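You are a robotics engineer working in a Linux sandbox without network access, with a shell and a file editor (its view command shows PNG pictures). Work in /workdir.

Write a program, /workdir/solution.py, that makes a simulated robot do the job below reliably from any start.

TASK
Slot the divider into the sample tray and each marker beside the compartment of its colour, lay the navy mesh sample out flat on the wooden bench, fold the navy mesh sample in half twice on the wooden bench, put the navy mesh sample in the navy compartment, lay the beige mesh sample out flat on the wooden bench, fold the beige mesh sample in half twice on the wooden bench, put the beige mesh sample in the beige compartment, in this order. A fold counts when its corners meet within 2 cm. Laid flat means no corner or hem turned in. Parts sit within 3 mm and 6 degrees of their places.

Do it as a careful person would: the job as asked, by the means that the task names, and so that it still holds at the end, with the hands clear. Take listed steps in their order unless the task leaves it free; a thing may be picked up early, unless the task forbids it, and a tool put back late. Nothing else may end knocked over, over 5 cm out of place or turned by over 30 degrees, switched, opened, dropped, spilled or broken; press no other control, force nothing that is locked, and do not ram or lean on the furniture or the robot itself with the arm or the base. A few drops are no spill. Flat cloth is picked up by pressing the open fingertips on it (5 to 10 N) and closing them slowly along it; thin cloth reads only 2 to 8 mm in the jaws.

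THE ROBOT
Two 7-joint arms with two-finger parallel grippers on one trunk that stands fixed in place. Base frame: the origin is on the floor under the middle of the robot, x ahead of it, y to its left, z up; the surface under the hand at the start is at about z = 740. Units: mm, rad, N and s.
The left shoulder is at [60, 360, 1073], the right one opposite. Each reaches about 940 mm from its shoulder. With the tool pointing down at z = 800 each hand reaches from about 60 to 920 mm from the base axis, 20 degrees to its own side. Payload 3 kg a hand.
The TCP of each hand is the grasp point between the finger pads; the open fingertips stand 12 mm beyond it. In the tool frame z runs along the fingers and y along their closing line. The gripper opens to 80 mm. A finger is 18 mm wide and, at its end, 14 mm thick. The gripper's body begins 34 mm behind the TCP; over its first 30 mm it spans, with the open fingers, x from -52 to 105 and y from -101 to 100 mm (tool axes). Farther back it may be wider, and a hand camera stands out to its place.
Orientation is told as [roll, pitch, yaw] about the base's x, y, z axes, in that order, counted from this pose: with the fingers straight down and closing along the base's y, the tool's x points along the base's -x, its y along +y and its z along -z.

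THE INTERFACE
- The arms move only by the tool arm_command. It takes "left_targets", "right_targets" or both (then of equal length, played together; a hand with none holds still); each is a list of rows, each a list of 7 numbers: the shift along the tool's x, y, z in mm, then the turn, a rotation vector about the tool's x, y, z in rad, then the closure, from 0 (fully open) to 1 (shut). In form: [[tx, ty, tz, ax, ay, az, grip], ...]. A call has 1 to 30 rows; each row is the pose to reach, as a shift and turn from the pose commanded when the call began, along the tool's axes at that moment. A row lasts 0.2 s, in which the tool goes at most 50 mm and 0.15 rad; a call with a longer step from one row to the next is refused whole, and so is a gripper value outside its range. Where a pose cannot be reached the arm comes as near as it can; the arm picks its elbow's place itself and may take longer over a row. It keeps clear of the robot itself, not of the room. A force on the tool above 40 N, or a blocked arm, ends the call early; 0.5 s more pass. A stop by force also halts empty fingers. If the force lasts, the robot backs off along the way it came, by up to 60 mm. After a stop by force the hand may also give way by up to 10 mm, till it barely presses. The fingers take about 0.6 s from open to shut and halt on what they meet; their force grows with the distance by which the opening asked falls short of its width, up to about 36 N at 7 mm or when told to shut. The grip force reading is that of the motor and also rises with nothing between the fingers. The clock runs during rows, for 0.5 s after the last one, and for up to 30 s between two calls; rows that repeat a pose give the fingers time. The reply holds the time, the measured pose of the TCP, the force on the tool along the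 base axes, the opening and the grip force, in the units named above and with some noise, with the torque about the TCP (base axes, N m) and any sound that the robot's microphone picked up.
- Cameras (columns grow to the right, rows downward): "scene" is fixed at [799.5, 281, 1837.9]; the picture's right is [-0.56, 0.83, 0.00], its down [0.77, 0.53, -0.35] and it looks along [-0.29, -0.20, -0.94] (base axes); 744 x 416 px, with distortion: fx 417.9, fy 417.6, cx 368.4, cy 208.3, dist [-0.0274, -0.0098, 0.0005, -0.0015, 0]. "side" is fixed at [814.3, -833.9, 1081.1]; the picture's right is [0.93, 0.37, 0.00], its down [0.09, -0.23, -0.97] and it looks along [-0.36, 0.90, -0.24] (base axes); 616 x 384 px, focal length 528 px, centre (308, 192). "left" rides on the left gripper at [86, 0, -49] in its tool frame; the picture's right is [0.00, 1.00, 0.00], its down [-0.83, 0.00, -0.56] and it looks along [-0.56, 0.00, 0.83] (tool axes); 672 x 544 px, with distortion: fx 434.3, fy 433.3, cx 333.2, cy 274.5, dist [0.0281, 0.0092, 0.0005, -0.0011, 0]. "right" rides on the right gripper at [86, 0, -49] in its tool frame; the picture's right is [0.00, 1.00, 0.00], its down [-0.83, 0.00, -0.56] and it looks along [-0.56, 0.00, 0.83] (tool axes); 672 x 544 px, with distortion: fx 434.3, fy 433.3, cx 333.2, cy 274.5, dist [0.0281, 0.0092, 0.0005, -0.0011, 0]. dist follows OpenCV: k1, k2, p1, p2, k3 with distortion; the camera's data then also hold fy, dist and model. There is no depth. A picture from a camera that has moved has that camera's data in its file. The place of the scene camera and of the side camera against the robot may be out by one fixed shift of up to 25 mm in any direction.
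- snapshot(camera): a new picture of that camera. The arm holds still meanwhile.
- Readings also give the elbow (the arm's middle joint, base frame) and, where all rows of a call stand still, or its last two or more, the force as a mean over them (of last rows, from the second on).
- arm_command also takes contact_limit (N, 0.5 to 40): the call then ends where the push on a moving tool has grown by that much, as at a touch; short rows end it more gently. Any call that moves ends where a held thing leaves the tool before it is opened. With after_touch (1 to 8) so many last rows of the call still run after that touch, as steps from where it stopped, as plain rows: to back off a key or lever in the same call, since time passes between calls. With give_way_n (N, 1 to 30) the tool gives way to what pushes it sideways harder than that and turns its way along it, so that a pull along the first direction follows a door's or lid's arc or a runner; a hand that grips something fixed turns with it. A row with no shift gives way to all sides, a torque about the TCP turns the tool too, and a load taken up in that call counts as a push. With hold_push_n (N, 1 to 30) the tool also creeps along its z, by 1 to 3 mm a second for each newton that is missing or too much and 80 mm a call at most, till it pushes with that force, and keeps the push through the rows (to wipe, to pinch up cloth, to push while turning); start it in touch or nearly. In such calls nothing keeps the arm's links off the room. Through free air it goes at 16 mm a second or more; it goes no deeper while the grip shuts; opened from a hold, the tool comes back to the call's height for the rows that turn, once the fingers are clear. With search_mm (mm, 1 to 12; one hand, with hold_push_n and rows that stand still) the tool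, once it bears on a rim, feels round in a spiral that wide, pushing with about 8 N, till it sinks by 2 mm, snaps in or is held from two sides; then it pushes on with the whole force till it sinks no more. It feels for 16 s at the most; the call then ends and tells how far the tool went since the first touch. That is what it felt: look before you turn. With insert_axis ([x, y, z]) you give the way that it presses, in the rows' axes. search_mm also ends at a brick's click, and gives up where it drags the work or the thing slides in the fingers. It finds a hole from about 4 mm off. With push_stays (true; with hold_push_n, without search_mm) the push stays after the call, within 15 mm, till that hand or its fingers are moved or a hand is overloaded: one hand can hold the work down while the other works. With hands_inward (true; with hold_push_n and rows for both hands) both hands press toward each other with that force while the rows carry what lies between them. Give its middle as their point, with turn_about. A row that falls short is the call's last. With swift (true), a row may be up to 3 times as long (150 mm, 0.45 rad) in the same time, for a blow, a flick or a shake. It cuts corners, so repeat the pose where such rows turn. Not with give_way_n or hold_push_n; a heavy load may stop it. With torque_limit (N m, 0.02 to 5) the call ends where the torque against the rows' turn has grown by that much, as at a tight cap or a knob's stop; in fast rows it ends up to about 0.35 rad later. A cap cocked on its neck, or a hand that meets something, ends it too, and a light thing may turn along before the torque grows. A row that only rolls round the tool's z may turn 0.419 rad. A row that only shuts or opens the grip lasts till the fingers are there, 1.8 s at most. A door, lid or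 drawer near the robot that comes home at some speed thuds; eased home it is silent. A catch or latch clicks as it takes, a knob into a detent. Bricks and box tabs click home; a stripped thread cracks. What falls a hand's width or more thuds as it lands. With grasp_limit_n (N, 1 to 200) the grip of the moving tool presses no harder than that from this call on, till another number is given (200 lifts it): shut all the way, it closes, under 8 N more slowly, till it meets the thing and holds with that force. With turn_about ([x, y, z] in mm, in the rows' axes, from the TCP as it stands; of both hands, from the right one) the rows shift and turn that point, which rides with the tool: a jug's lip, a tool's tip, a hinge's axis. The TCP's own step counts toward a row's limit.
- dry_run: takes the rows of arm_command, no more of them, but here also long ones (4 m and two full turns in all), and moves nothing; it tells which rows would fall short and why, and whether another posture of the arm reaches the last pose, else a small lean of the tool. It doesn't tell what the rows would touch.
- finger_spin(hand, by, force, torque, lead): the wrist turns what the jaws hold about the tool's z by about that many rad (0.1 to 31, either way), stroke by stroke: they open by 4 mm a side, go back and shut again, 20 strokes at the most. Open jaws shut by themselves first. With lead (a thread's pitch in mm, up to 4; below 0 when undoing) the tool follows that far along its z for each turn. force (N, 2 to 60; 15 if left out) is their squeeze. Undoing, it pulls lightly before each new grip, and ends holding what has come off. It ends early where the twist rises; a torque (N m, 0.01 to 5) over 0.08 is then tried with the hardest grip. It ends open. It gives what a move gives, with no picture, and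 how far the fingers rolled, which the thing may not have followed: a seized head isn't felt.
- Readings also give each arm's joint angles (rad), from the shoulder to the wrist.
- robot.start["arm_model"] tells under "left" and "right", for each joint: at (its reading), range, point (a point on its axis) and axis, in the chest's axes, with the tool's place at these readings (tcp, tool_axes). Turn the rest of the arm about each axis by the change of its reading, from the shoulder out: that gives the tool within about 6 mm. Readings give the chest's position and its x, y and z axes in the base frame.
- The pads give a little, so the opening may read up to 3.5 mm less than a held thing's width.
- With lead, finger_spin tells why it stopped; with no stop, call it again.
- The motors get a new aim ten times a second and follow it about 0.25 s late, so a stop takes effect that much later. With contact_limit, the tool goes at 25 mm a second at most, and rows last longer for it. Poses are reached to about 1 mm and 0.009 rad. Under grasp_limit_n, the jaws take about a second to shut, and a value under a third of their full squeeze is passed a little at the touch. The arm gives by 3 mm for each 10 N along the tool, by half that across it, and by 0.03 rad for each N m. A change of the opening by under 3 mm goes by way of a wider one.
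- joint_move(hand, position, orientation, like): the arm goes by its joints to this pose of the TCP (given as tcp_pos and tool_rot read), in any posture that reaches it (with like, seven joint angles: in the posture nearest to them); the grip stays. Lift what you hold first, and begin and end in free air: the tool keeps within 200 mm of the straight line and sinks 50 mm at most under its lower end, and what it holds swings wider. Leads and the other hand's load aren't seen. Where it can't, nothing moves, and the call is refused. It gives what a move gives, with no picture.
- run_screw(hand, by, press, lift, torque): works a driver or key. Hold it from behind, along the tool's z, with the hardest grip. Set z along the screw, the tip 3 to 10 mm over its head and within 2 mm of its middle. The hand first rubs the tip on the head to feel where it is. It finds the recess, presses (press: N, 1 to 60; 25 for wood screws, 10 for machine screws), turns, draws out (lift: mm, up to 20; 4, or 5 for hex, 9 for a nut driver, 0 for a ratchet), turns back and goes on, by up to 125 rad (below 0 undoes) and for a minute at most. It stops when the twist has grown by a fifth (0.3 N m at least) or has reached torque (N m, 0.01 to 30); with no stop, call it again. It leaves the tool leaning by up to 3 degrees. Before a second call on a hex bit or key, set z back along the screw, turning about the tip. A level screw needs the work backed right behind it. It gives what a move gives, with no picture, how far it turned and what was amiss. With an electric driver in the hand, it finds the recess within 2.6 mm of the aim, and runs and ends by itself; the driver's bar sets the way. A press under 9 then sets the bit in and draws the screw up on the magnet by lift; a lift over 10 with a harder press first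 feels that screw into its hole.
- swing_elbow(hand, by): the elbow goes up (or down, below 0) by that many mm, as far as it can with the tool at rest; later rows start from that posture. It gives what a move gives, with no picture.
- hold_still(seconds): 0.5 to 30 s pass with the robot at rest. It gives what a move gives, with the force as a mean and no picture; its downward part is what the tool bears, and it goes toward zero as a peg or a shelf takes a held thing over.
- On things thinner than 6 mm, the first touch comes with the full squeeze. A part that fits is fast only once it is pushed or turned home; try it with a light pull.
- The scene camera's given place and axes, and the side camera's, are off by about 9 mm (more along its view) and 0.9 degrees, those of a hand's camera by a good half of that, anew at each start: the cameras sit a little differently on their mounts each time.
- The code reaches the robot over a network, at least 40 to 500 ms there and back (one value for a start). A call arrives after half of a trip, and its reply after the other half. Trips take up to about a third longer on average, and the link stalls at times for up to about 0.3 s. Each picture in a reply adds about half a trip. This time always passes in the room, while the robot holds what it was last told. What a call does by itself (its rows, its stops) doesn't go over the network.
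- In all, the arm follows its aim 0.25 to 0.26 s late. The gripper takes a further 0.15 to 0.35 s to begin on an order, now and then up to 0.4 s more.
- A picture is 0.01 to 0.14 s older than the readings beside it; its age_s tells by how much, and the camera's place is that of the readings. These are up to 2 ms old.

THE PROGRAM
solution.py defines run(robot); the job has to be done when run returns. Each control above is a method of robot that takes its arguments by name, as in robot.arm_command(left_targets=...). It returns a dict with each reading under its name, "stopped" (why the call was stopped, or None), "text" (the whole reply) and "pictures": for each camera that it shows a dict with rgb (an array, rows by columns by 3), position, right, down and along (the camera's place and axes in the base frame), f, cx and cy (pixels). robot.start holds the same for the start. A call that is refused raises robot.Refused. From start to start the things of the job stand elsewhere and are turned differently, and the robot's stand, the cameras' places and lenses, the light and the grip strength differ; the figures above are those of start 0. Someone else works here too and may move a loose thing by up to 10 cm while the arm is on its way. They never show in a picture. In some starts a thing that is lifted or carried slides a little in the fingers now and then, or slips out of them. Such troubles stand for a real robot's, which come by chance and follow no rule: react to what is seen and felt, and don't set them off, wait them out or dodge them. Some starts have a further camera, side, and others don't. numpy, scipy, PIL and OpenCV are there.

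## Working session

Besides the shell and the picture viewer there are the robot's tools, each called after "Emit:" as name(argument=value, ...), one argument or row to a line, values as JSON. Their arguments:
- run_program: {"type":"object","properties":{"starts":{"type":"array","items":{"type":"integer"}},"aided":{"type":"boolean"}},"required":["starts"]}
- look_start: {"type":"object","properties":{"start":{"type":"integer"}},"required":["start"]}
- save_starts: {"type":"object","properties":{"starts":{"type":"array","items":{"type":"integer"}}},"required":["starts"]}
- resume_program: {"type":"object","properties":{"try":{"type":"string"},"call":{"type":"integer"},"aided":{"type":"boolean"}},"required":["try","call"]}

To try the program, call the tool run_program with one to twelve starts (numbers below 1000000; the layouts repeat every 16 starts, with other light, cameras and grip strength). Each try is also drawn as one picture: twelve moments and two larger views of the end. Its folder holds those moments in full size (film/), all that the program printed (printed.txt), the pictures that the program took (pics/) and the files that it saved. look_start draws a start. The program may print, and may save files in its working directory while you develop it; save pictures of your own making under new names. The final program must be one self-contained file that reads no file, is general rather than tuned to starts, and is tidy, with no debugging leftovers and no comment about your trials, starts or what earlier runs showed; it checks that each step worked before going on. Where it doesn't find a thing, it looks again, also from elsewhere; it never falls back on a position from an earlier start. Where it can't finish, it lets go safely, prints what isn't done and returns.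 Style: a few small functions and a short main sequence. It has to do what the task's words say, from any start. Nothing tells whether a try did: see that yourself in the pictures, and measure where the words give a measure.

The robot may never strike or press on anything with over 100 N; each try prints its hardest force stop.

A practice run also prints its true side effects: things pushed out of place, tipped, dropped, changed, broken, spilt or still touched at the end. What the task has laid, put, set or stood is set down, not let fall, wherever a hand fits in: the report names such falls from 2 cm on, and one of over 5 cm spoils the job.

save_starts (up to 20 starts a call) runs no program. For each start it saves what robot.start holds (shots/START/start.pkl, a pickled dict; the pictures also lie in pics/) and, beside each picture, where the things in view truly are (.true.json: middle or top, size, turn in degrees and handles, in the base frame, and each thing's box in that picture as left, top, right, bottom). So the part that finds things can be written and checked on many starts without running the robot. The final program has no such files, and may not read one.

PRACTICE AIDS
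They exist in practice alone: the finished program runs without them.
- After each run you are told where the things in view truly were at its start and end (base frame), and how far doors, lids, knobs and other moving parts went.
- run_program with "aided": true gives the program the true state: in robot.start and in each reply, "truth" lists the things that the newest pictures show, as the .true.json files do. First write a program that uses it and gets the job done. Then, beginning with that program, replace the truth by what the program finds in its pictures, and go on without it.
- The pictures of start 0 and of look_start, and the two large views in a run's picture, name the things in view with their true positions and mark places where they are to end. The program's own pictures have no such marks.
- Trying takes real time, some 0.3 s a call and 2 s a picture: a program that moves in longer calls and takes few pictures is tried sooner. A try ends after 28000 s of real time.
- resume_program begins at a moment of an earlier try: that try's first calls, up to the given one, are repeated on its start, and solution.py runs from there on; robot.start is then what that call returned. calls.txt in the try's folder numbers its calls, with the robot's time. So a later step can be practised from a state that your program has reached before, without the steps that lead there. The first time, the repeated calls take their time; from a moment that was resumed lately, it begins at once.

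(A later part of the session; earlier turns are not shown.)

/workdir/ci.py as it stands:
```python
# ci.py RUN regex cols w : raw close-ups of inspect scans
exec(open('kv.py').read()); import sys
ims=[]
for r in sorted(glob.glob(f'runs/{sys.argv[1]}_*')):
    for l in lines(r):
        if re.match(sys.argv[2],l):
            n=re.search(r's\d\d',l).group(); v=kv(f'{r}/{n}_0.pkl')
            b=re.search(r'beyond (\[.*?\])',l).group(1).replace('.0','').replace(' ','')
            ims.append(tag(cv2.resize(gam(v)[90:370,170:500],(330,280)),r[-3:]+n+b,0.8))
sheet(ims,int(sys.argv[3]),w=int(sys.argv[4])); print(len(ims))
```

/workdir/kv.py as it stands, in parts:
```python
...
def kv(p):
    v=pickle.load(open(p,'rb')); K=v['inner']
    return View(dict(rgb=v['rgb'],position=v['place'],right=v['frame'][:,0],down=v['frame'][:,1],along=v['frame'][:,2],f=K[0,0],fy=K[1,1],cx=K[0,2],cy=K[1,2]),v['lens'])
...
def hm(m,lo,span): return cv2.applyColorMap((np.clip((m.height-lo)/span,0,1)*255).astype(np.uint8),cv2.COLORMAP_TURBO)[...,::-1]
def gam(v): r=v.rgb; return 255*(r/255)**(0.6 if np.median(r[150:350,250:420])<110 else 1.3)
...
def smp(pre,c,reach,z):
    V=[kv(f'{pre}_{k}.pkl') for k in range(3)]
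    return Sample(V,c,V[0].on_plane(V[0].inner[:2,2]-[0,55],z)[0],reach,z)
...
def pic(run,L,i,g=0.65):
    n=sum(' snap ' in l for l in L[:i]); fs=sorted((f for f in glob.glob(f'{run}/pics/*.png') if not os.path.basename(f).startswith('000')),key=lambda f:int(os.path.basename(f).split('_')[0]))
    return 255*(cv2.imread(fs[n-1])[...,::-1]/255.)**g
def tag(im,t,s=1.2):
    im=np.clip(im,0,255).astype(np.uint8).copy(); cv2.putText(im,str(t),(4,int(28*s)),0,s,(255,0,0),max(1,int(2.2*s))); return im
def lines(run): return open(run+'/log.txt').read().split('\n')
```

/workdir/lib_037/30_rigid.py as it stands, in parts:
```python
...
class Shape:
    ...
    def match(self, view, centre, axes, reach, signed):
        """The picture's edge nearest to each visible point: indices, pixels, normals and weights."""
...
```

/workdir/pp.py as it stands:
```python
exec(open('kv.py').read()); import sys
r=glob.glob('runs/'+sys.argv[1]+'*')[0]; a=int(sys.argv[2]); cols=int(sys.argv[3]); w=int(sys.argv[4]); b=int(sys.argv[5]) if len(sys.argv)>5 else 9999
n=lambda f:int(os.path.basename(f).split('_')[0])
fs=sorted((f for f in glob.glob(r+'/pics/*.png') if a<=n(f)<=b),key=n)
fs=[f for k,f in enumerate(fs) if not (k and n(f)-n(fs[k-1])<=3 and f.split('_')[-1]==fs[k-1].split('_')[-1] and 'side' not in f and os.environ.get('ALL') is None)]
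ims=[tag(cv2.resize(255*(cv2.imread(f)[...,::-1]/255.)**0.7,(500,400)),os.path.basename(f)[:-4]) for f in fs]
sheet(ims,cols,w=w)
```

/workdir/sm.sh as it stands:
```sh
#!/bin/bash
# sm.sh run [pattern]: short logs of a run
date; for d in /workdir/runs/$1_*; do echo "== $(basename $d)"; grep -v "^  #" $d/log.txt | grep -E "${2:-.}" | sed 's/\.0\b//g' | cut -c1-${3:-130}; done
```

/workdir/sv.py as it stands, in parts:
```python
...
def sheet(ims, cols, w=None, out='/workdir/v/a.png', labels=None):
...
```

View /workdir/v/a.png

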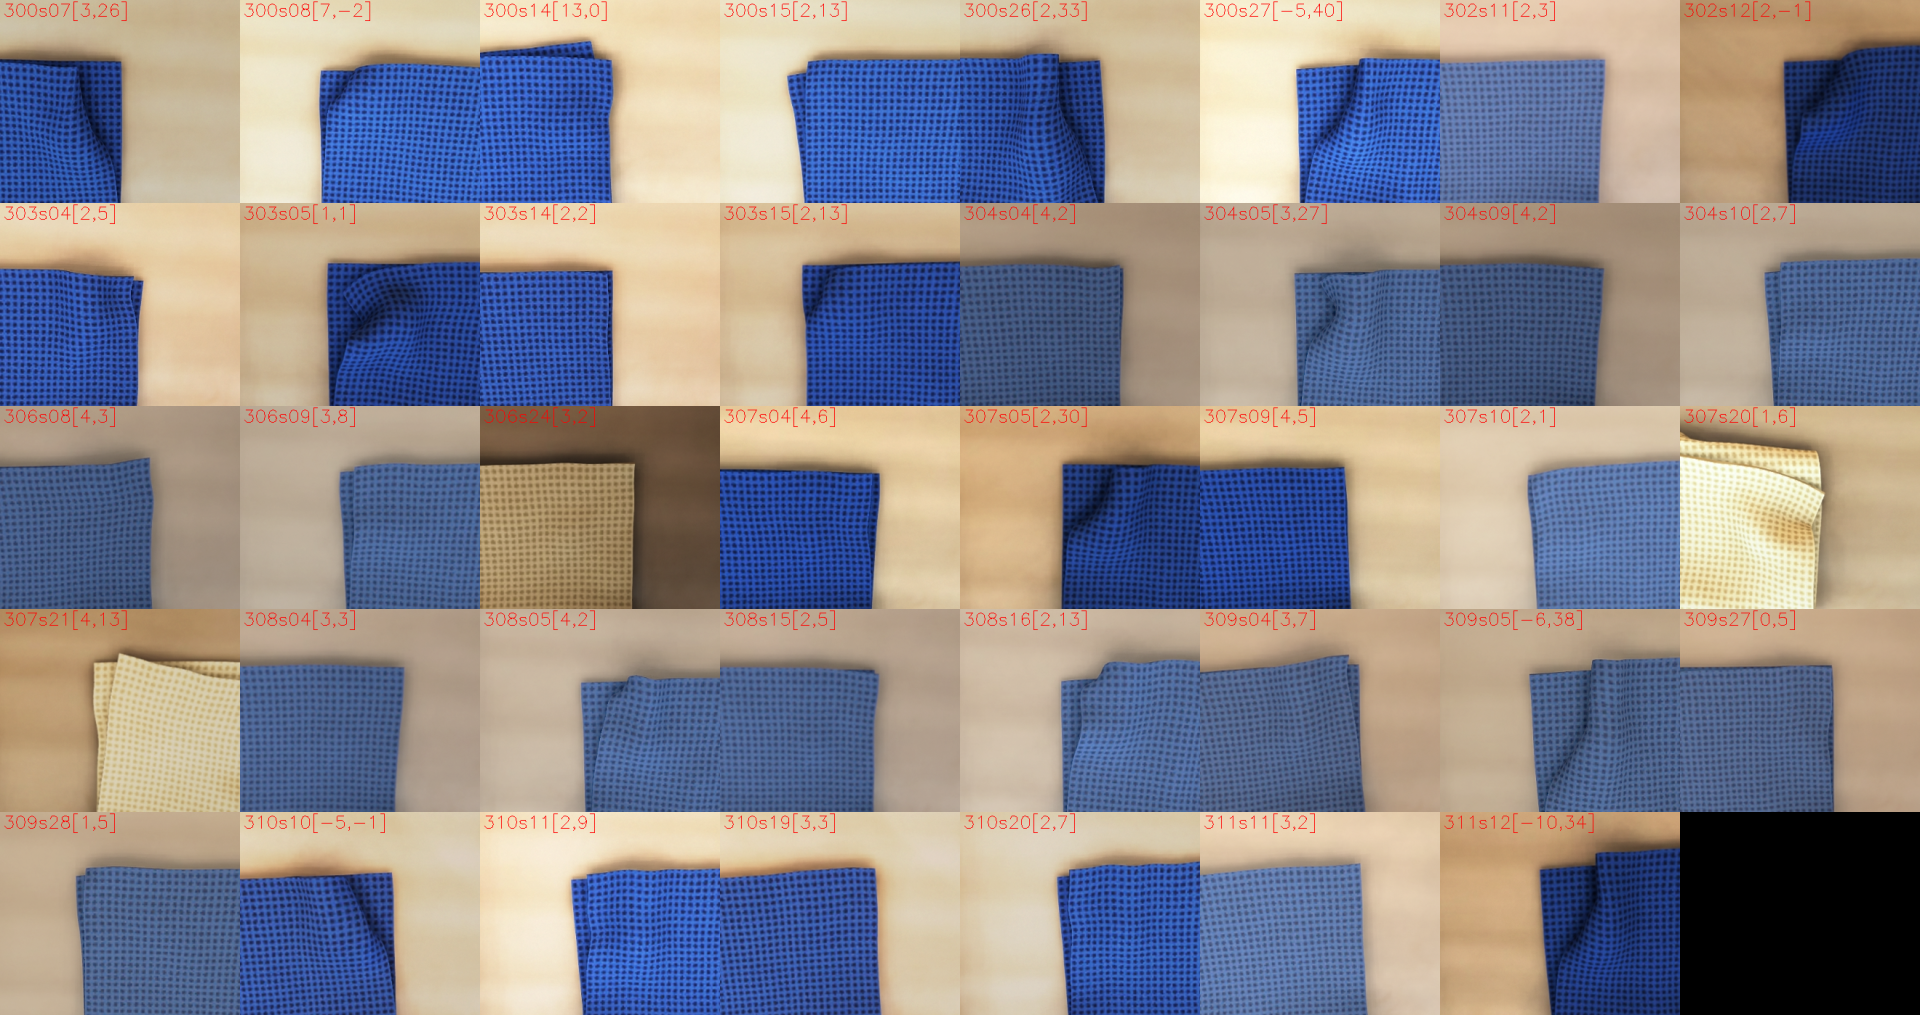

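```bash
cd /workdir && cat > t15.py <<'E'
exec(open('kv.py').read()); import sys
good=[];bad=[]
for r in sorted(glob.glob(f'runs/{sys.argv[1]}_*')):
    L=lines(r)
    for i,l in enumerate(L):
        if l.startswith('fold1'):
            bl=[k for k in range(i-15,i) if L[k].startswith('below')]
            ins=[m for m in L[i:i+60] if m.startswith('inspect')][:2]
            pin=[m for m in L[:i] if m.startswith('pinched')][-1]; w=eval(pin.split(']')[0][8:]+']')
            taut=[m for m in L[:i] if m.startswith('taut')][-1].split()
            land=[m for m in L[i-8:i] if ' arm_c' in m]
            for h,(k,m) in enumerate(zip(bl,ins)):
                if 'none' in m: continue
                hump=int(re.search(r'hump (\d+)',m).group(1)); b=eval(re.search(r'beyond (\[.*?\])',m).group(1))
                im=pic(r,L,k,0.7)[230:544,180:494]
                zs=[re.findall(r'\[[-\d.]+, [-\d.]+, ([\d.]+)\] f\[[-\d.]+, ([-\d.]+), ([-\d.]+)\]',x)[h] for x in land[:3]]
                (bad if hump>=12 else good).append(tag(im,f'{r[-3:]}{"LR"[h]} h{hump} b{b[1]:.0f} w{w[h]}',0.8))
                print(r[-3:],'LR'[h],hump,b[1],w[h],taut[2][:3],taut[3][:3],*[' '.join(z) for z in zs],sep=' | ')
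sheet(bad[:16]+[0*bad[0]]*(16-len(bad[:16]))+good[:16],8,w=240)
E
python3 t15.py 045
```

```text
300 | L | 20 | 26.0 | 4.7 | 257 | 276 | 763.9 -1.4 2.2 | 763.3 0.0 2.6 | 761.1 -2.2 2.9
300 | R | 12 | -2.0 | 4.7 | 257 | 276 | 763.4 -0.2 -0.1 | 760.6 0.7 0.9 | 759.3 2.8 2.4
300 | L | 6 | 0.0 | 7.3 | 256 | 259 | 762.4 -1.0 1.4 | 761.3 -0.2 2.4 | 758.5 -2.2 1.6
300 | R | 2 | 13.0 | 4.6 | 256 | 259 | 763.7 0.5 0.0 | 759.8 0.3 1.1 | 759.0 2.6 3.0
300 | L | 27 | 33.0 | 10.9 | 259 | 278 | 764.2 -0.6 1.2 | 760.8 -0.7 1.5 | 759.6 -1.4 3.1
300 | R | 18 | 40.0 | 4.9 | 259 | 278 | 767.4 -0.3 2.4 | 766.9 0.1 1.9 | 759.5 1.1 3.9
302 | L | 3 | 3.0 | 3.9 | 258 | 273 | 762.8 -0.4 0.1 | 758.8 -0.9 1.2 | 758.3 -1.5 4.0
302 | R | 19 | -1.0 | 3.1 | 258 | 273 | 763.7 0.4 0.0 | 759.9 -0.1 2.4 | 758.2 2.2 2.6
303 | L | 13 | 5.0 | 4.3 | 253 | 260 | 764.5 -0.4 0.0 | 760.7 0.5 0.6 | 757.9 -2.9 3.1
303 | R | 20 | 1.0 | 6.8 | 253 | 260 | 762.6 0.4 0.3 | 758.9 -0.6 1.9 | 758.4 2.6 2.2
303 | L | 5 | 2.0 | 4.2 | 261 | 276 | 762.7 -2.8 -1.0 | 758.3 -2.1 2.9 | 758.3 -3.3 4.2
303 | R | 12 | 13.0 | 4.9 | 261 | 276 | 762.4 2.6 -0.7 | 759.9 2.5 3.0 | 758.9 2.2 3.0
304 | L | 4 | 2.0 | 5.5 | 255 | 260 | 763.1 -0.7 0.6 | 759.5 -1.4 0.2 | 758.7 -2.3 3.0
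304 | R | 23 | 27.0 | 4.4 | 255 | 260 | 761.5 1.8 2.2 | 761.0 1.6 4.0 | 758.6 1.2 2.6
304 | L | 3 | 2.0 | 4.2 | 253 | 275 | 763.8 -1.0 0.4 | 759.4 -0.1 -0.5 | 758.7 -1.6 3.4
304 | R | 7 | 7.0 | 4.4 | 253 | 275 | 761.8 0.6 -1.2 | 758.7 0.7 3.1 | 758.4 1.0 3.8
306 | L | 7 | 3.0 | 4.8 | 262 | 275 | 762.4 -1.2 0.8 | 759.8 -0.4 2.5 | 759.3 -3.0 2.7
306 | R | 7 | 8.0 | 4.6 | 262 | 275 | 761.1 0.9 -0.1 | 759.3 0.0 4.3 | 758.9 1.1 2.9
306 | L | 5 | 2.0 | 4.0 | 260 | 275 | 762.6 -0.7 -0.1 | 759.3 -0.6 3.8 | 759.6 -1.6 1.2
307 | L | 4 | 6.0 | 4.4 | 253 | 262 | 763.2 -0.2 -0.5 | 760.1 0.3 2.9 | 759.8 -1.7 3.2
307 | R | 20 | 30.0 | 4.6 | 253 | 262 | 766.7 1.2 8.2 | 768.1 -0.1 4.1 | 759.5 0.5 2.2
307 | L | 4 | 5.0 | 4.2 | 256 | 263 | 762.6 -1.4 0.1 | 759.6 -0.5 4.9 | 759.7 -0.3 3.8
307 | R | 5 | 1.0 | 4.4 | 256 | 263 | 764.5 2.0 1.1 | 762.9 0.9 1.7 | 760.8 1.2 3.2
307 | L | 10 | 6.0 | 4.6 | 254 | 260 | 763.2 -1.4 1.2 | 760.9 -1.8 2.2 | 760.0 -1.3 2.6
307 | R | 3 | 13.0 | 7.0 | 254 | 260 | 762.2 1.8 1.9 | 762.2 3.0 3.1 | 760.0 2.2 2.0
308 | L | 3 | 3.0 | 4.8 | 259 | 276 | 761.8 -0.2 0.7 | 758.7 -0.7 1.4 | 758.5 -1.1 3.1
308 | R | 14 | 2.0 | 4.3 | 259 | 276 | 763.2 0.5 0.6 | 759.4 -0.1 2.5 | 758.0 1.4 2.9
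308 | L | 4 | 5.0 | 4.4 | 256 | 266 | 762.4 -1.1 -0.3 | 758.6 -2.1 0.9 | 758.4 -2.3 2.8
308 | R | 10 | 13.0 | 4.4 | 256 | 266 | 763.0 1.3 -0.4 | 759.4 1.8 1.1 | 758.3 1.7 3.1
309 | L | 13 | 7.0 | 5.7 | 254 | 259 | 765.8 -2.3 6.9 | 766.7 -1.8 2.4 | 759.2 0.0 3.0
309 | R | 23 | 38.0 | 4.6 | 254 | 259 | 764.7 0.6 1.6 | 763.4 0.1 1.6 | 759.8 1.4 2.4
309 | L | 6 | 5.0 | 4.7 | 255 | 260 | 763.2 -0.7 0.4 | 759.8 0.2 1.2 | 759.5 -0.8 2.3
309 | R | 3 | 5.0 | 4.8 | 255 | 260 | 761.9 -0.2 0.6 | 759.8 -0.5 3.0 | 759.5 3.1 3.1
310 | L | 18 | -1.0 | 4.0 | 258 | 260 | 763.0 -0.7 0.3 | 761.6 -1.1 2.2 | 760.0 -1.0 2.2
310 | R | 11 | 9.0 | 4.2 | 258 | 260 | 761.9 1.1 -1.0 | 760.5 -0.8 2.3 | 760.4 1.7 3.1
310 | L | 3 | 3.0 | 4.6 | 258 | 260 | 763.0 -0.7 -0.1 | 760.7 -0.7 2.2 | 760.4 -1.6 2.7
310 | R | 8 | 7.0 | 4.7 | 258 | 260 | 763.3 0.5 0.6 | 760.3 -1.0 3.5 | 760.2 1.4 2.9
311 | L | 4 | 2.0 | 4.6 | 260 | 276 | 763.3 -0.6 -0.4 | 759.4 -0.9 0.1 | 758.2 -2.8 3.1
311 | R | 21 | 34.0 | 5.5 | 260 | 276 | 764.5 0.0 2.2 | 763.2 -0.1 1.6 | 760.0 2.1 2.8
```

View /workdir/v/a.png

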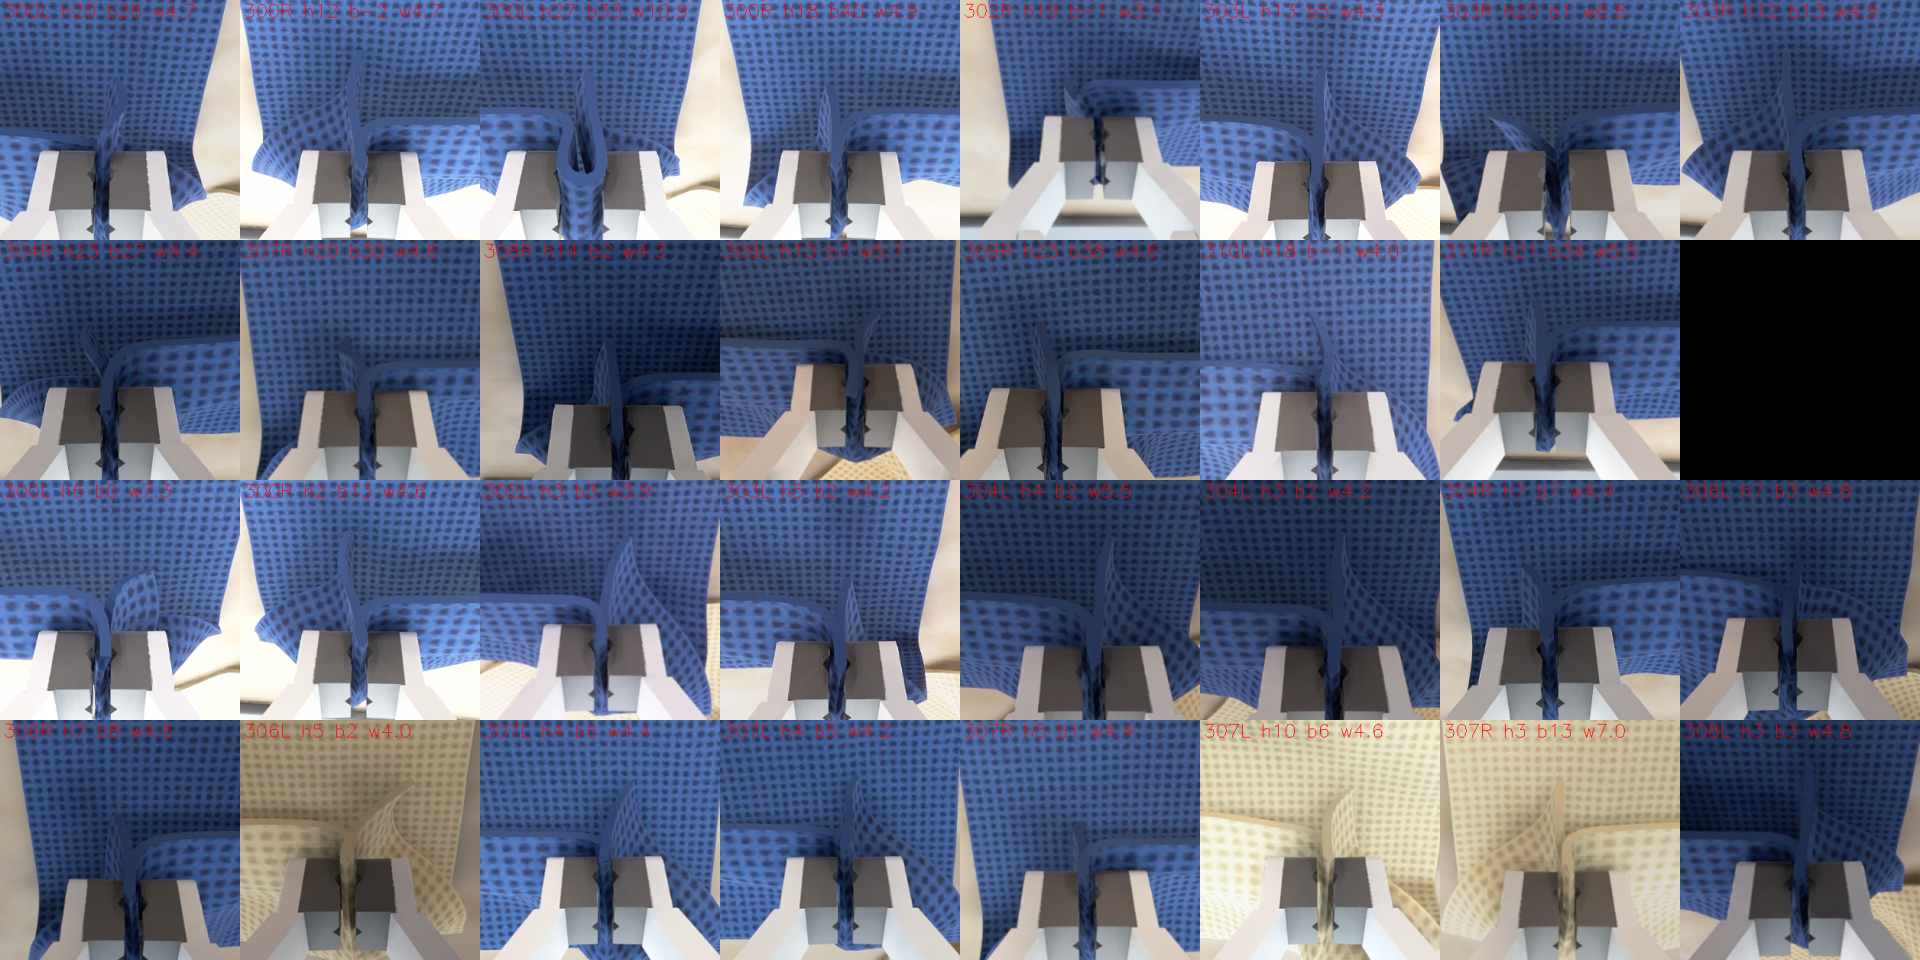

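```bash
cd /workdir
for s in 300 310; do echo == $s; grep -v "^  #" runs/045_start$s/log.txt | grep -B7 "STRIP False" | grep -v "inspect\|^see" | cut -c1-120 | sed 's/\.0\b//g' | awk 'BEGIN{RS="--\n"} !/fold1/'; done; ./sm.sh 045 "^(lay|drag|pinched.* [01]$|taut|FLAT|STRIP|STACK|STOWED|see s)" 100 | sed -E 's/ \[\[.*\]\]//; s/see (s[0-9]+).*/\1/; s/pinched //; s/taut True ([0-9]+)[.0-9]* ([0-9]+)[.0-9]*/T\1-\2/; s/taut False.*/LOST/; s/^lay //; s/^drag (l|r)[a-z]* (T|F).*/\1\2/; s/STRIP False/x1/; s/STRIP True/ok1/; s/STACK.*//; s/FLAT [a-z]* .*/FLAT/; s/, /,/g' | paste -sd' ' | sed 's/== /\n== /g'
```

```text
== 300
FLAT navy 701.71
still left [0.88, 0.4]
still right [2.19, 3.23]
pinched [4.5, 4.8] [[487, 183, 755], [488, -79, 755]] 6 0
taut True 262.702 275.103
below left [[-4, 6]]
below right []
STRIP False

FLAT navy 3579.851
still left [2.09, 0.12]
still right [2.65, 2.49]
pinched [4.4, 4.3] [[434, 188, 755], [437, -69, 756]] 6 0
taut True 257.214 276.503
below left []
below right [[-3, -6]]
STRIP False

== 310
FLAT navy 2100.599
still left [1.58, 0.81]
still right [0.62, 1.91]
pinched [4.4, 4.8] [[341, -31, 757], [347, -289, 757]] 6 0
taut True 257.382 260.704
below left []
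below right [[6, -15]]
STRIP False

FLAT navy 2295.716
still left [1.18, 0.95]
still right [1.02, 1.97]
pinched [4, 4.3] [[335, -18, 757], [333, -273, 758]] 6 0
taut True 255.412 259.506
below left [[-12, 9]]
below right []
STRIP False

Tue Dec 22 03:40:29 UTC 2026 
== 045_start300 s01 wide 0 [7.7,4.3] 6 0 T222-319 s02 hem -1 [4.6,6.3] 6 1 T254-291 s03 FLAT [4.5,4.8] 6 0 T262-275 x1  s04 s05 hem 1 [4.6,4.3] 6 1 T258-260 s06 FLAT [4.7,4.7] 6 0 T257-276 x1  s09 hem -1 [5.4,7.2] 2.5 1 s10 hem 1 [10.8,8.5] 2.5 1 s11 hem -1 [6,4.6] 2.5 1 T254-259 s12 hem 1 [4.8,6.2] 6 1 T257-260 s13 FLAT [7.3,4.6] 6 0 T256-259 ok1  s17 s19 drag 0 rF [7.6] 5 0 s20 wide 0 [8.9,10.9] 6 0 T239-271 s21 wide 0 [6.5,4.7] 6 0 T361-438 s22 wide 0 [7.2,5.2] 6 0 T366-423 s23 drag 0 lF [0.1] 5 0 s24 wide 0 [4.7,8] 6 0 T302-304 s25 FLAT [10.9,4.9] 6 0 T259-278 x1  s28 hem 1 [10.9,4.7] 2.5 1 s29 hem -1 [5.4,4.9] 2.5 1 T255-276 s30 hem 1 [4.8,4.9] 6 1 T257-260 s31 hem -1 [4.9,4.3] 6 1 T256-275 s32 FLAT [4.4,4.3] 6 0 T257-276 x1  s33 drag 0 lT [5] 5 0 s34 hem -1 
== 045_start301 s01 wide 0 [4.7,5.3] 6 0 T225-315 s02 wide 0 [0,2.5] 6 0 s03 wide 0 [12.2,4.2] 6 0 T226-232 s04 hem 1 [4.5,4.5] 6 1 T210-300 s05 wide 0 [7,8.4] 6 0 T286-306 s06 hem -1 [3.8,4.6] 6 1 T262-274 s07 hem 1 [4.8,4.4] 6 1 T259-277 s08 hem -1 [4.3,4.3] 6 1 T258-275 s09 drag 0 rF [4.4] 5 0 s10 wide 0 [8.4,4.6] 6 0 T247-251 s11 wide 0 [4.3,4.7] 6 0 T266-285 s12 wide 0 [7.2,4.2] 6 0 T297-336 s13 drag 0 rF [5.3] 5 0 s14 drag 0 lF [4.2] 5 0 s15 drag 0 lF [0.2] 5 0 s16 drag 0 lF [4.3] 5 0 s17 wide 0 [0,6.6] 6 0 s18 drag 0 lF [2.5] 5 0 s19 wide 0 [7.2,2.5] 6 0 LOST s20 drag 0 lF [8.5] 5 0 s21 wide 0 [8.8,5.3] 6 0 T304-345 s22 hem 1 [9.4,6.6] 2.5 1 s23 hem 1 
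== 045_start302 s01 wide 0 [6.8,4] 6 0 T238-333 s02 hem -1 [2.7,4.7] 6 1 T200-205 s03 wide 0 [4.2,4.4] 6 0 T237-240 s04 wide 0 [4.9,4.2] 6 0 T366-429 s05 drag 0 lF [0] 5 0 s06 wide 0 [3.9,5] 6 0 T258-264 s07 hem 1 [4.6,4.6] 6 1 T251-262 s08 hem -1 [4.1,4] 6 1 T259-275 s09 hem 1 [4.1,4.1] 6 1 T254-259 s10 FLAT [3.9,3.1] 6 0 T258-273 x1  s13 hem -1 [7.6,6.2] 2.5 1 s14 hem 1 [8.3,7.8] 2.5 1 s15 hem -1 [7.5,5.3] 2.5 1 s16 hem 1 [7.8,8.1] 2.5 1 s17 drag 0 lF [4.4] 5 0 s18 wide 0 [7.4,0] 6 0 s19 drag 0 lF [0.3] 5 0 s20 drag 0 lF [9.1] 5 0 s21 drag 0 rF [5.9] 5 0 s22 wide 0 [4,0] 6 0 s23 wide 0 [3.9,8.7] 6 0 T243-359 s24 wide 0 [4.4,5.3] 6 0 T242-258 
== 045_start303 s01 wide 0 [8.2,4.9] 6 0 T241-355 s02 hem -1 [4.6,7.1] 6 1 T249-261 s03 FLAT [4.3,6.8] 6 0 T253-260 x1  s06 hem 1 [2.5,0] 2.5 1 s07 hem 1 [9.3,8.9] 2.5 1 s08 drag 0 lF [4.5] 5 0 s09 wide 0 [7.1,8.4] 6 0 T223-296 s10 wide 0 [4.5,8.3] 6 0 T252-294 s11 hem -1 [4.7,4.1] 6 1 T257-260 s12 hem 1 [4.5,4.3] 6 1 T258-261 s13 FLAT [4.2,4.9] 6 0 T261-276 ok1  
== 045_start304 s01 wide 0 [4.9,5.2] 6 0 T241-365 s02 hem -1 [4.2,4.5] 6 1 T251-261 s03 FLAT [5.5,4.4] 6 0 T255-260 x1  s06 hem -1 [4.6,4.4] 2.5 1 T261-268 s07 hem 1 [0.2,5.3] 6 1 s08 FLAT [4.2,4.4] 6 0 T253-275 ok1  s12 drag 0 lF [4.4] 5 0 s13 wide 0 [5.4,8.1] 6 0 T295-362 s14 wide 0 [0,4.1] 6 0 s15 wide 0 [12.8,5.2] 6 0 T258-261 s16 wide 0 [4.6,2.6] 6 0 T227-349 s17 s18 drag 0 lF [4.9] 5 0 s19 wide 0 [15.9,4.4] 6 0 T258-273 s20 wide 0 [4.3,7.7] 6 0 T216-270 s21 wide 0 [4.5,0] 6 0 s22 wide 0 [6.5,4.8] 6 0 
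== 045_start305 
== 045_start306 s01 wide 0 [8.2,7.8] 6 0 T242-360 s02 wide 0 [3.6,7.2] 6 0 T243-248 s03 wide 0 [4.3,4.4] 6 0 T359-416 s04 drag 0 lF [7.5] 5 0 s05 wide 0 [4.2,4.3] 6 0 T371-435 s06 wide 0 [3.9,5.4] 6 0 T340-354 s07 FLAT [4.8,4.6] 6 0 T262-275 ok1  s11 STOWED navy 2142.923 s13 drag 0 lF [7.3] 5 0 s14 drag 0 rF [9.2] 5 0 s15 drag 0 lF [0.1] 5 0 s16 drag 0 lF [8.7] 5 0 s17 drag 0 rF [9] 5 0 s18 drag 0 rF [0] 5 0 s19 drag 0 rF [9.5] 5 0 s20 drag 0 lF [0] 5 0 s21 drag 0 lF [8.3] 5 0 s22 hem 1 [4.9,4.1] 2.5 1 T223-259 s23 FLAT [4,4.1] 6 0 T260-275 x1  s26 hem 1 [7.7,5.8] 2.5 1 s27 hem 1 [10,11.7] 2.5 1 s28 hem -1 [8,4.7] 2.5 1 
== 045_start307 s01 wide 0 [5.2,7.4] 6 0 T246-345 s02 hem -1 [4.3,6.1] 6 1 T259-276 s03 FLAT [4.4,4.6] 6 0 T253-262 x1  s06 hem -1 [4.7,5.2] 2.5 1 T258-260 s07 hem 1 [5.9,4] 6 1 T260-276 s08 FLAT [4.2,4.4] 6 0 T256-263 ok1  s12 STOWED navy 1785.337 s14 hem -1 s15 hem -1 s16 drag 0 lT [4.3] 5 0 s17 hem -1 [4,7.3] 2.5 1 s18 hem -1 [4,4.7] 2.5 1 T236-275 s19 FLAT [4.6,7] 6 0 T254-260 ok1  s23 wide 0 [0,9.6] 6 0 s24 wide 0 [6.3,8.6] 6 0 T216-284 s25 wide 0 [5.1,9.7] 6 0 T282-336 s26 wide 0 [4.9,8.7] 6 0 T277-314 s27 hem 1 [8.5,12.1] 6 1 s28 drag 0 rF [4.8] 5 0 s29 wide 0 [4.3,4.8] 6 0 T271-408 s30 wide 0 [4.7,8] 6 0 T305-361 s31 wide 0 s32 wide 0 s33 wide 0 [6.1,5] 6 0 T297-351 s34 hem -1 [5,4.6] 6 1 T201-205 s35 drag 0 lF [7.2] 5 0 
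== 045_start308 s01 wide 0 [7.7,6.9] 6 0 T239-362 s02 hem -1 [4.4,4.6] 6 1 T255-275 s03 FLAT [4.8,4.3] 6 0 T259-276 x1  s06 hem 1 [4.6,6.6] 2.5 1 T258-277 s07 hem -1 [4.4,4.4] 2.5 1 T257-275 s08 hem 1 [4.5,5.2] 6 1 T256-260 s09 hem -1 [4.6,4.5] 6 1 T258-275 s10 hem 1 [4.4,4.4] 6 1 T257-260 s11 hem -1 [4.6,4.6] 6 1 T257-275 s12 hem 1 [4.7,4.3] 6 1 T259-275 s13 hem -1 [4.3,4.2] 6 1 T257-275 s14 FLAT [4.4,4.4] 6 0 T256-266 ok1  s18 STOWED navy 2509.559 s20 drag 0 lT [4.8] 5 0 s21 wide 0 [4.7,4.6] 6 0 T305-437 s22 wide 0 [4.6,6.4] 6 0 T251-270 s23 wide 0 [6.3,8.1] 6 0 T259-285 s24 drag 0 lF [4.4] 5 0 s25 wide 0 [5.9,4.8] 6 0 T256-281 s26 wide 0 [4.5,4.2] 6 0 T244-337 s27 hem -1 [4.2,6.5] 6 1 T231-398 s28 wide 0 s29 wide 0 [5.8,0] 6 0 s30 wide 0 [6,12.1] 6 0 T228-232 s31 drag 0 lF [4.3] 5 0 
== 045_start309 s01 wide 0 [6.9,8.6] 6 0 T238-363 s02 hem -1 [5.1,4.4] 6 1 T254-276 s03 FLAT [5.7,4.6] 6 0 T254-259 x1  s06 hem 1 [8.3,7.5] 2.5 1 s07 hem -1 [7,5] 2.5 1 T252-260 s08 hem 1 [7.3,10.9] 2.5 1 s09 hem -1 [9.2,4.8] 2.5 1 s10 hem 1 [8.7,10.4] 2.5 1 s11 drag 0 lF [4.9] 5 0 s12 drag 0 rF [4.7] 5 0 s13 hem 1 [4.2,4.5] 2.5 1 T210-252 s14 wide 0 [4.7,0] 6 0 s15 wide 0 [4.3,3.6] 6 0 T281-425 s16 wide 0 [4.4,7.3] 6 0 T264-338 s17 wide 0 [8.4,0.2] 6 0 s18 wide 0 [10.4,9] 6 0 T247-250 s19 drag 0 rF [5.3] 5 0 s20 wide 0 [4.1,4.4] 6 0 T331-426 s21 wide 0 [7.4,4.3] 6 0 T284-285 s22 s23 hem -1 [8.3,4.8] 6 1 s24 hem 1 [8.1,4.1] 2.5 1 s25 hem -1 [4.3,4.8] 2.5 1 T255-259 s26 FLAT [4.7,4.8] 6 0 T255-260 ok1  
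== 045_start310 s01 wide 0 [4.8,4.2] 6 0 T218-349 s02 hem -1 [0,5.4] 6 1 s03 hem -1 [0.4,4.1] 2.5 1 s04 wide 0 [7.6,4.6] 6 0 T344-364 s05 wide 0 [9.8,4] 6 0 T235-240 s06 drag 0 rF [8.2] 5 0 s07 s08 hem -1 [4,4.2] 6 1 T256-259 s09 FLAT [4,4.2] 6 0 T258-260 x1  s12 hem -1 [5.3,3.9] 2.5 1 T259-275 s13 hem 1 [3.9,6.6] 6 1 T262-277 s14 FLAT [4.4,4.8] 6 0 T257-260 x1  s15 s16 FLAT [4,4.3] 6 0 T255-259 x1  s17 s18 FLAT [4.6,4.7] 6 0 T258-260 ok1  s22 STOWED navy 2963.011 s24 hem -1 [5.1,8.8] 6 1 s25 hem -1 [4.2,4.5] 2.5 1 LOST s26 s27 wide 0 [4.3,5.1] 6 0 T338-387 s28 wide 0 [5,4] 6 0 T282-327 s29 wide 0 [0,4.5] 6 0 s30 wide 0 [0.1,4.6] 6 0 s31 wide 0 [0,3] 6 0 s32 wide 0 [12.1,12.5] 6 0 LOST 
== 045_start311 s01 wide 0 [7,5.1] 6 0 T243-376 s02 hem -1 [9.9,4.5] 6 1 s03 hem -1 [7.4,4.1] 2.5 1 s04 wide 0 [6.1,2.3] 6 0 LOST s05 wide 0 [7.3,6.4] 6 0 T241-398 s06 drag 0 lF [0.3] 5 0 s07 wide 0 [5.4,8.5] 6 0 T279-279 s08 hem -1 [4,4.4] 6 1 T260-275 s09 hem 1 [4.3,4.4] 6 1 T257-260 s10 FLAT [4.6,5.5] 6 0 T260-276 x1  s13 hem 1 [6.8,4.5] 2.5 1 T260-292 s14 hem -1 [8.3,8] 2.5 1 s15 hem 1 [5.9,6.9] 2.5 1 T250-262 s16 hem 1 [4.4,9.4] 2.5 1 s17 hem 1 [5.1,7.9] 2.5 1 s18 drag 0 lF [4.5] 5 0 s19 hem -1 [10.2,6.7] 2.5 1 s20 hem -1 [8.5,10.5] 2.5 1 s21 drag 0 lF [8.3] 5 0 s22 drag 0 rF [5.5] 5 0 s23 wide 0 [10.1,12] 6 0 LOST s24 drag 0 lF [5.7] 5 0 s25 wide 0
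```

```bash
cd /workdir && cat ms.py; python3 ms.py 045 10 195 301:1-23 308:6-14 306:1-7 306:13-23
```

```text
import sys,cv2,numpy as np
# ms.py RUN cols width  start:n,n,n ...
run,cols,w=sys.argv[1],int(sys.argv[2]),int(sys.argv[3]); ims=[]
for a in sys.argv[4:]:
    s,ns=a.split(':')
    for n in ns.split(','):
        for k in (range(int(n.split('-')[0]),int(n.split('-')[-1])+1)):
            im=cv2.imread(f'/workdir/runs/{run}_start{s}/s{k:02d}.jpg')
            if im is None: continue
            im=cv2.resize(im[70:-130,50:-50],(w,w*460//560),interpolation=cv2.INTER_AREA); cv2.putText(im,f'{s}:{k}',(2,14),0,0.5,(0,0,255),2); ims.append(im)
ims+=[ims[0]*0]*(-len(ims)%cols)
cv2.imwrite('/workdir/v/a.png',np.vstack([np.hstack(ims[i:i+cols]) for i in range(0,len(ims),cols)]))
```

View /workdir/v/a.png

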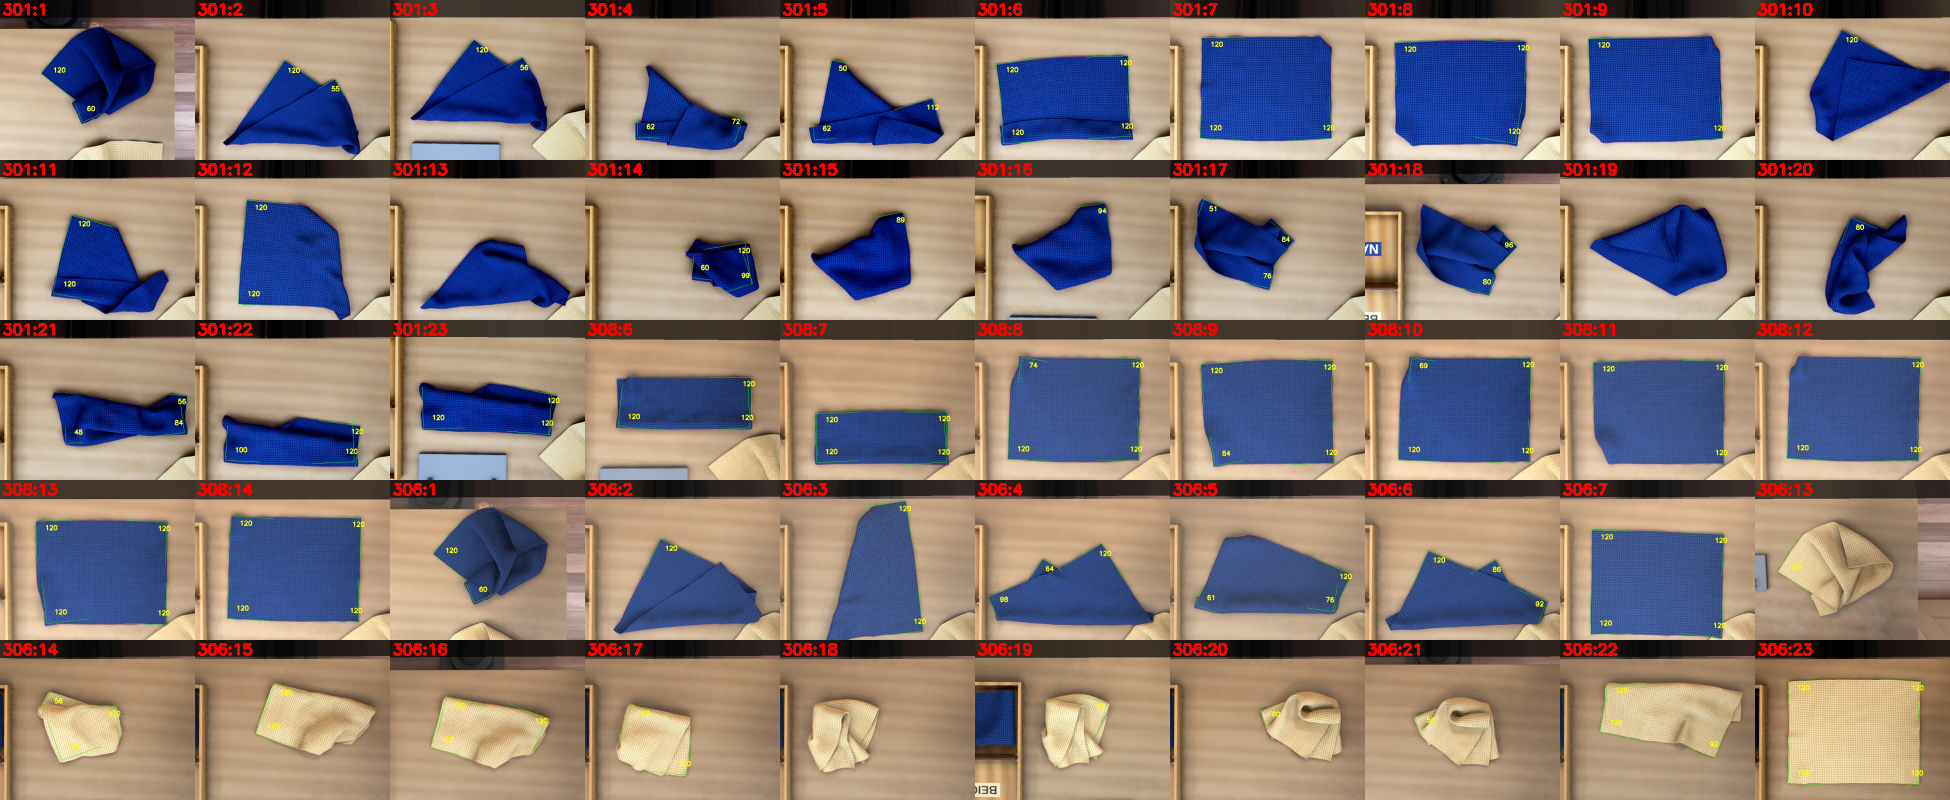

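```bash
cd /workdir
cat > t16.py <<'E'
exec(open('kv.py').read()); import sys
ims=[]
for r in sorted(glob.glob(f'runs/{sys.argv[1]}_*')):
    L=lines(r); last=None
    for l in L:
        if l.startswith('inspect 4'): last=l
        if l.startswith('oblique') and last:
            n=re.search(r's\d\d',last).group(); b=re.search(r'beyond (\[.*?\])',last).group(1).replace('.0','').replace(' ','')
            ims.append(tag(cv2.resize(gam(kv(f'{r}/{n}_0.pkl'))[70:430,150:570],(420,360)),r[-3:]+n+b,0.9))
            ims.append(cv2.resize(gam(kv(f'{r}/ob{int(l.split()[1]):02d}.pkl'))[60:470,30:510],(420,360)))
sheet(ims,8,w=245); print(len(ims))
E
python3 t16.py 045
```

```text
28
```

View /workdir/v/a.png

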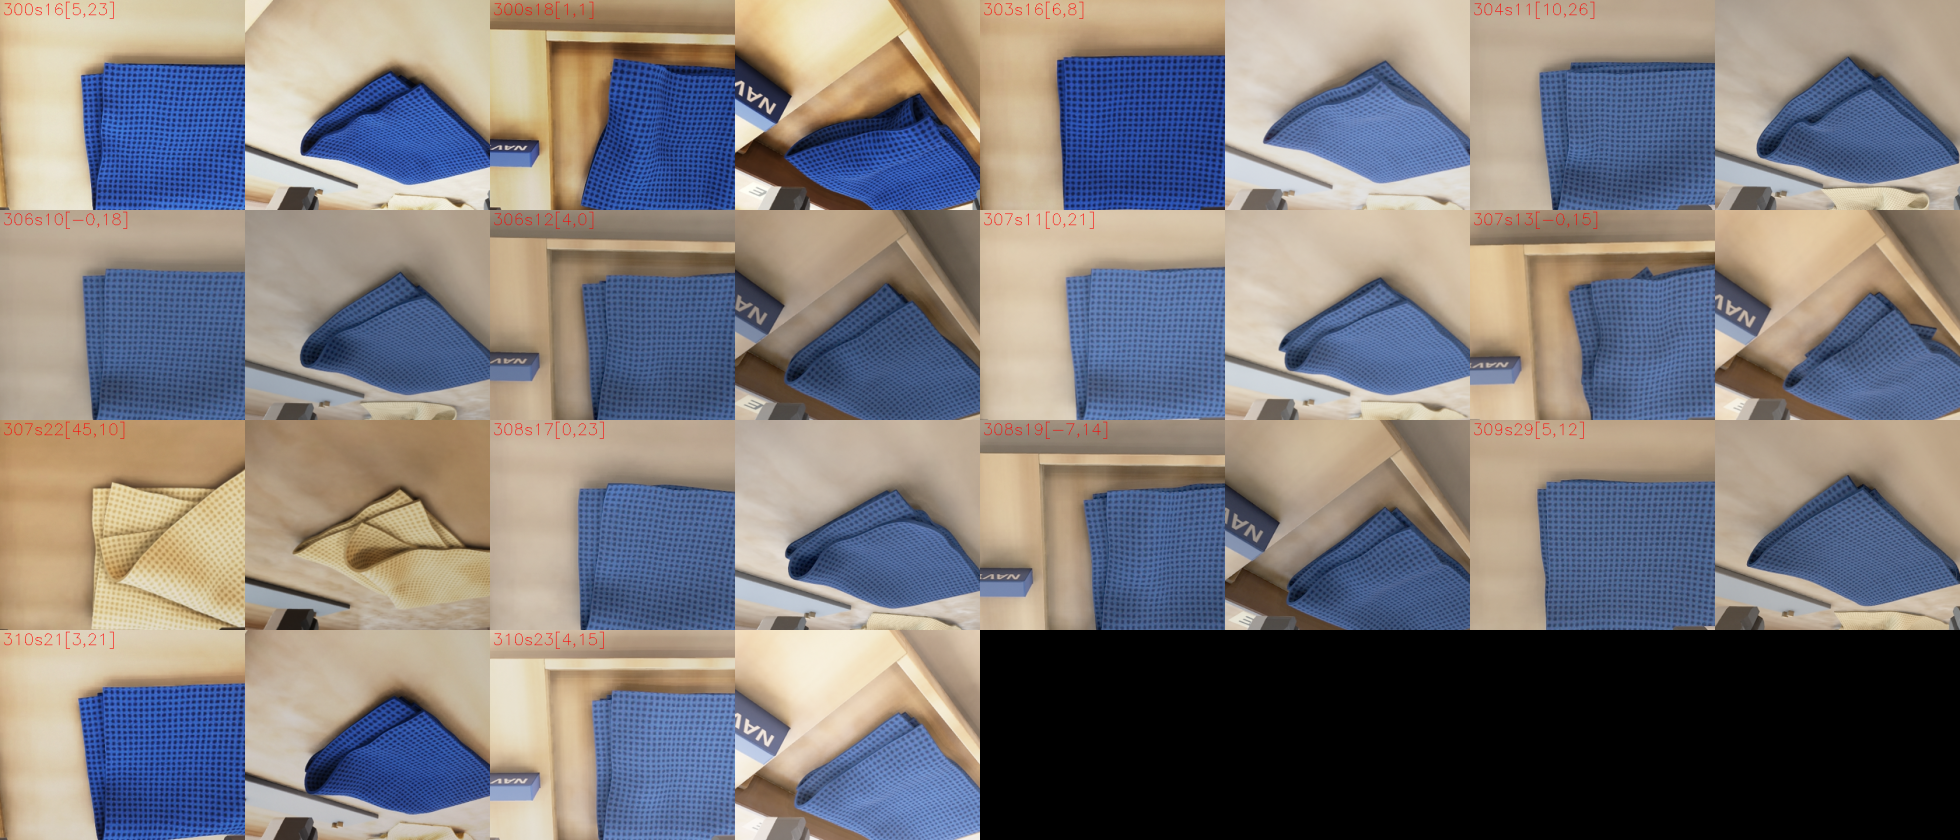

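```bash
cd /workdir && cat > t17.py <<'E'
exec(open('kv.py').read()); import sys
ims=[]
for r in sorted(glob.glob(f'runs/{sys.argv[1]}_*')):
    L=lines(r); col='navy'
    for l in L:
        if l.startswith('FLAT'): col=l.split()[1]
        if re.match(sys.argv[2],l):
            n=re.search(r's\d\d',l).group(); z=746 if 'stowed' in ''.join(L[L.index(l)+1:L.index(l)+2]) else 740
            k=int(l.split()[1]); m=smp(f'{r}/{n}',col,110,z+3.6*k)
            b=re.search(r'beyond (\[.*?\])',l).group(1).replace('.0','').replace(' ','')
            ims.append(tag(cv2.resize(hm(m,z-2,30)[60:190,45:175],(390,390),interpolation=cv2.INTER_NEAREST),r[-3:]+n+b,1))
sheet(ims,7,w=270); print(len(ims))
E
python3 t17.py 045 "inspect 4"
```

```text
14
```

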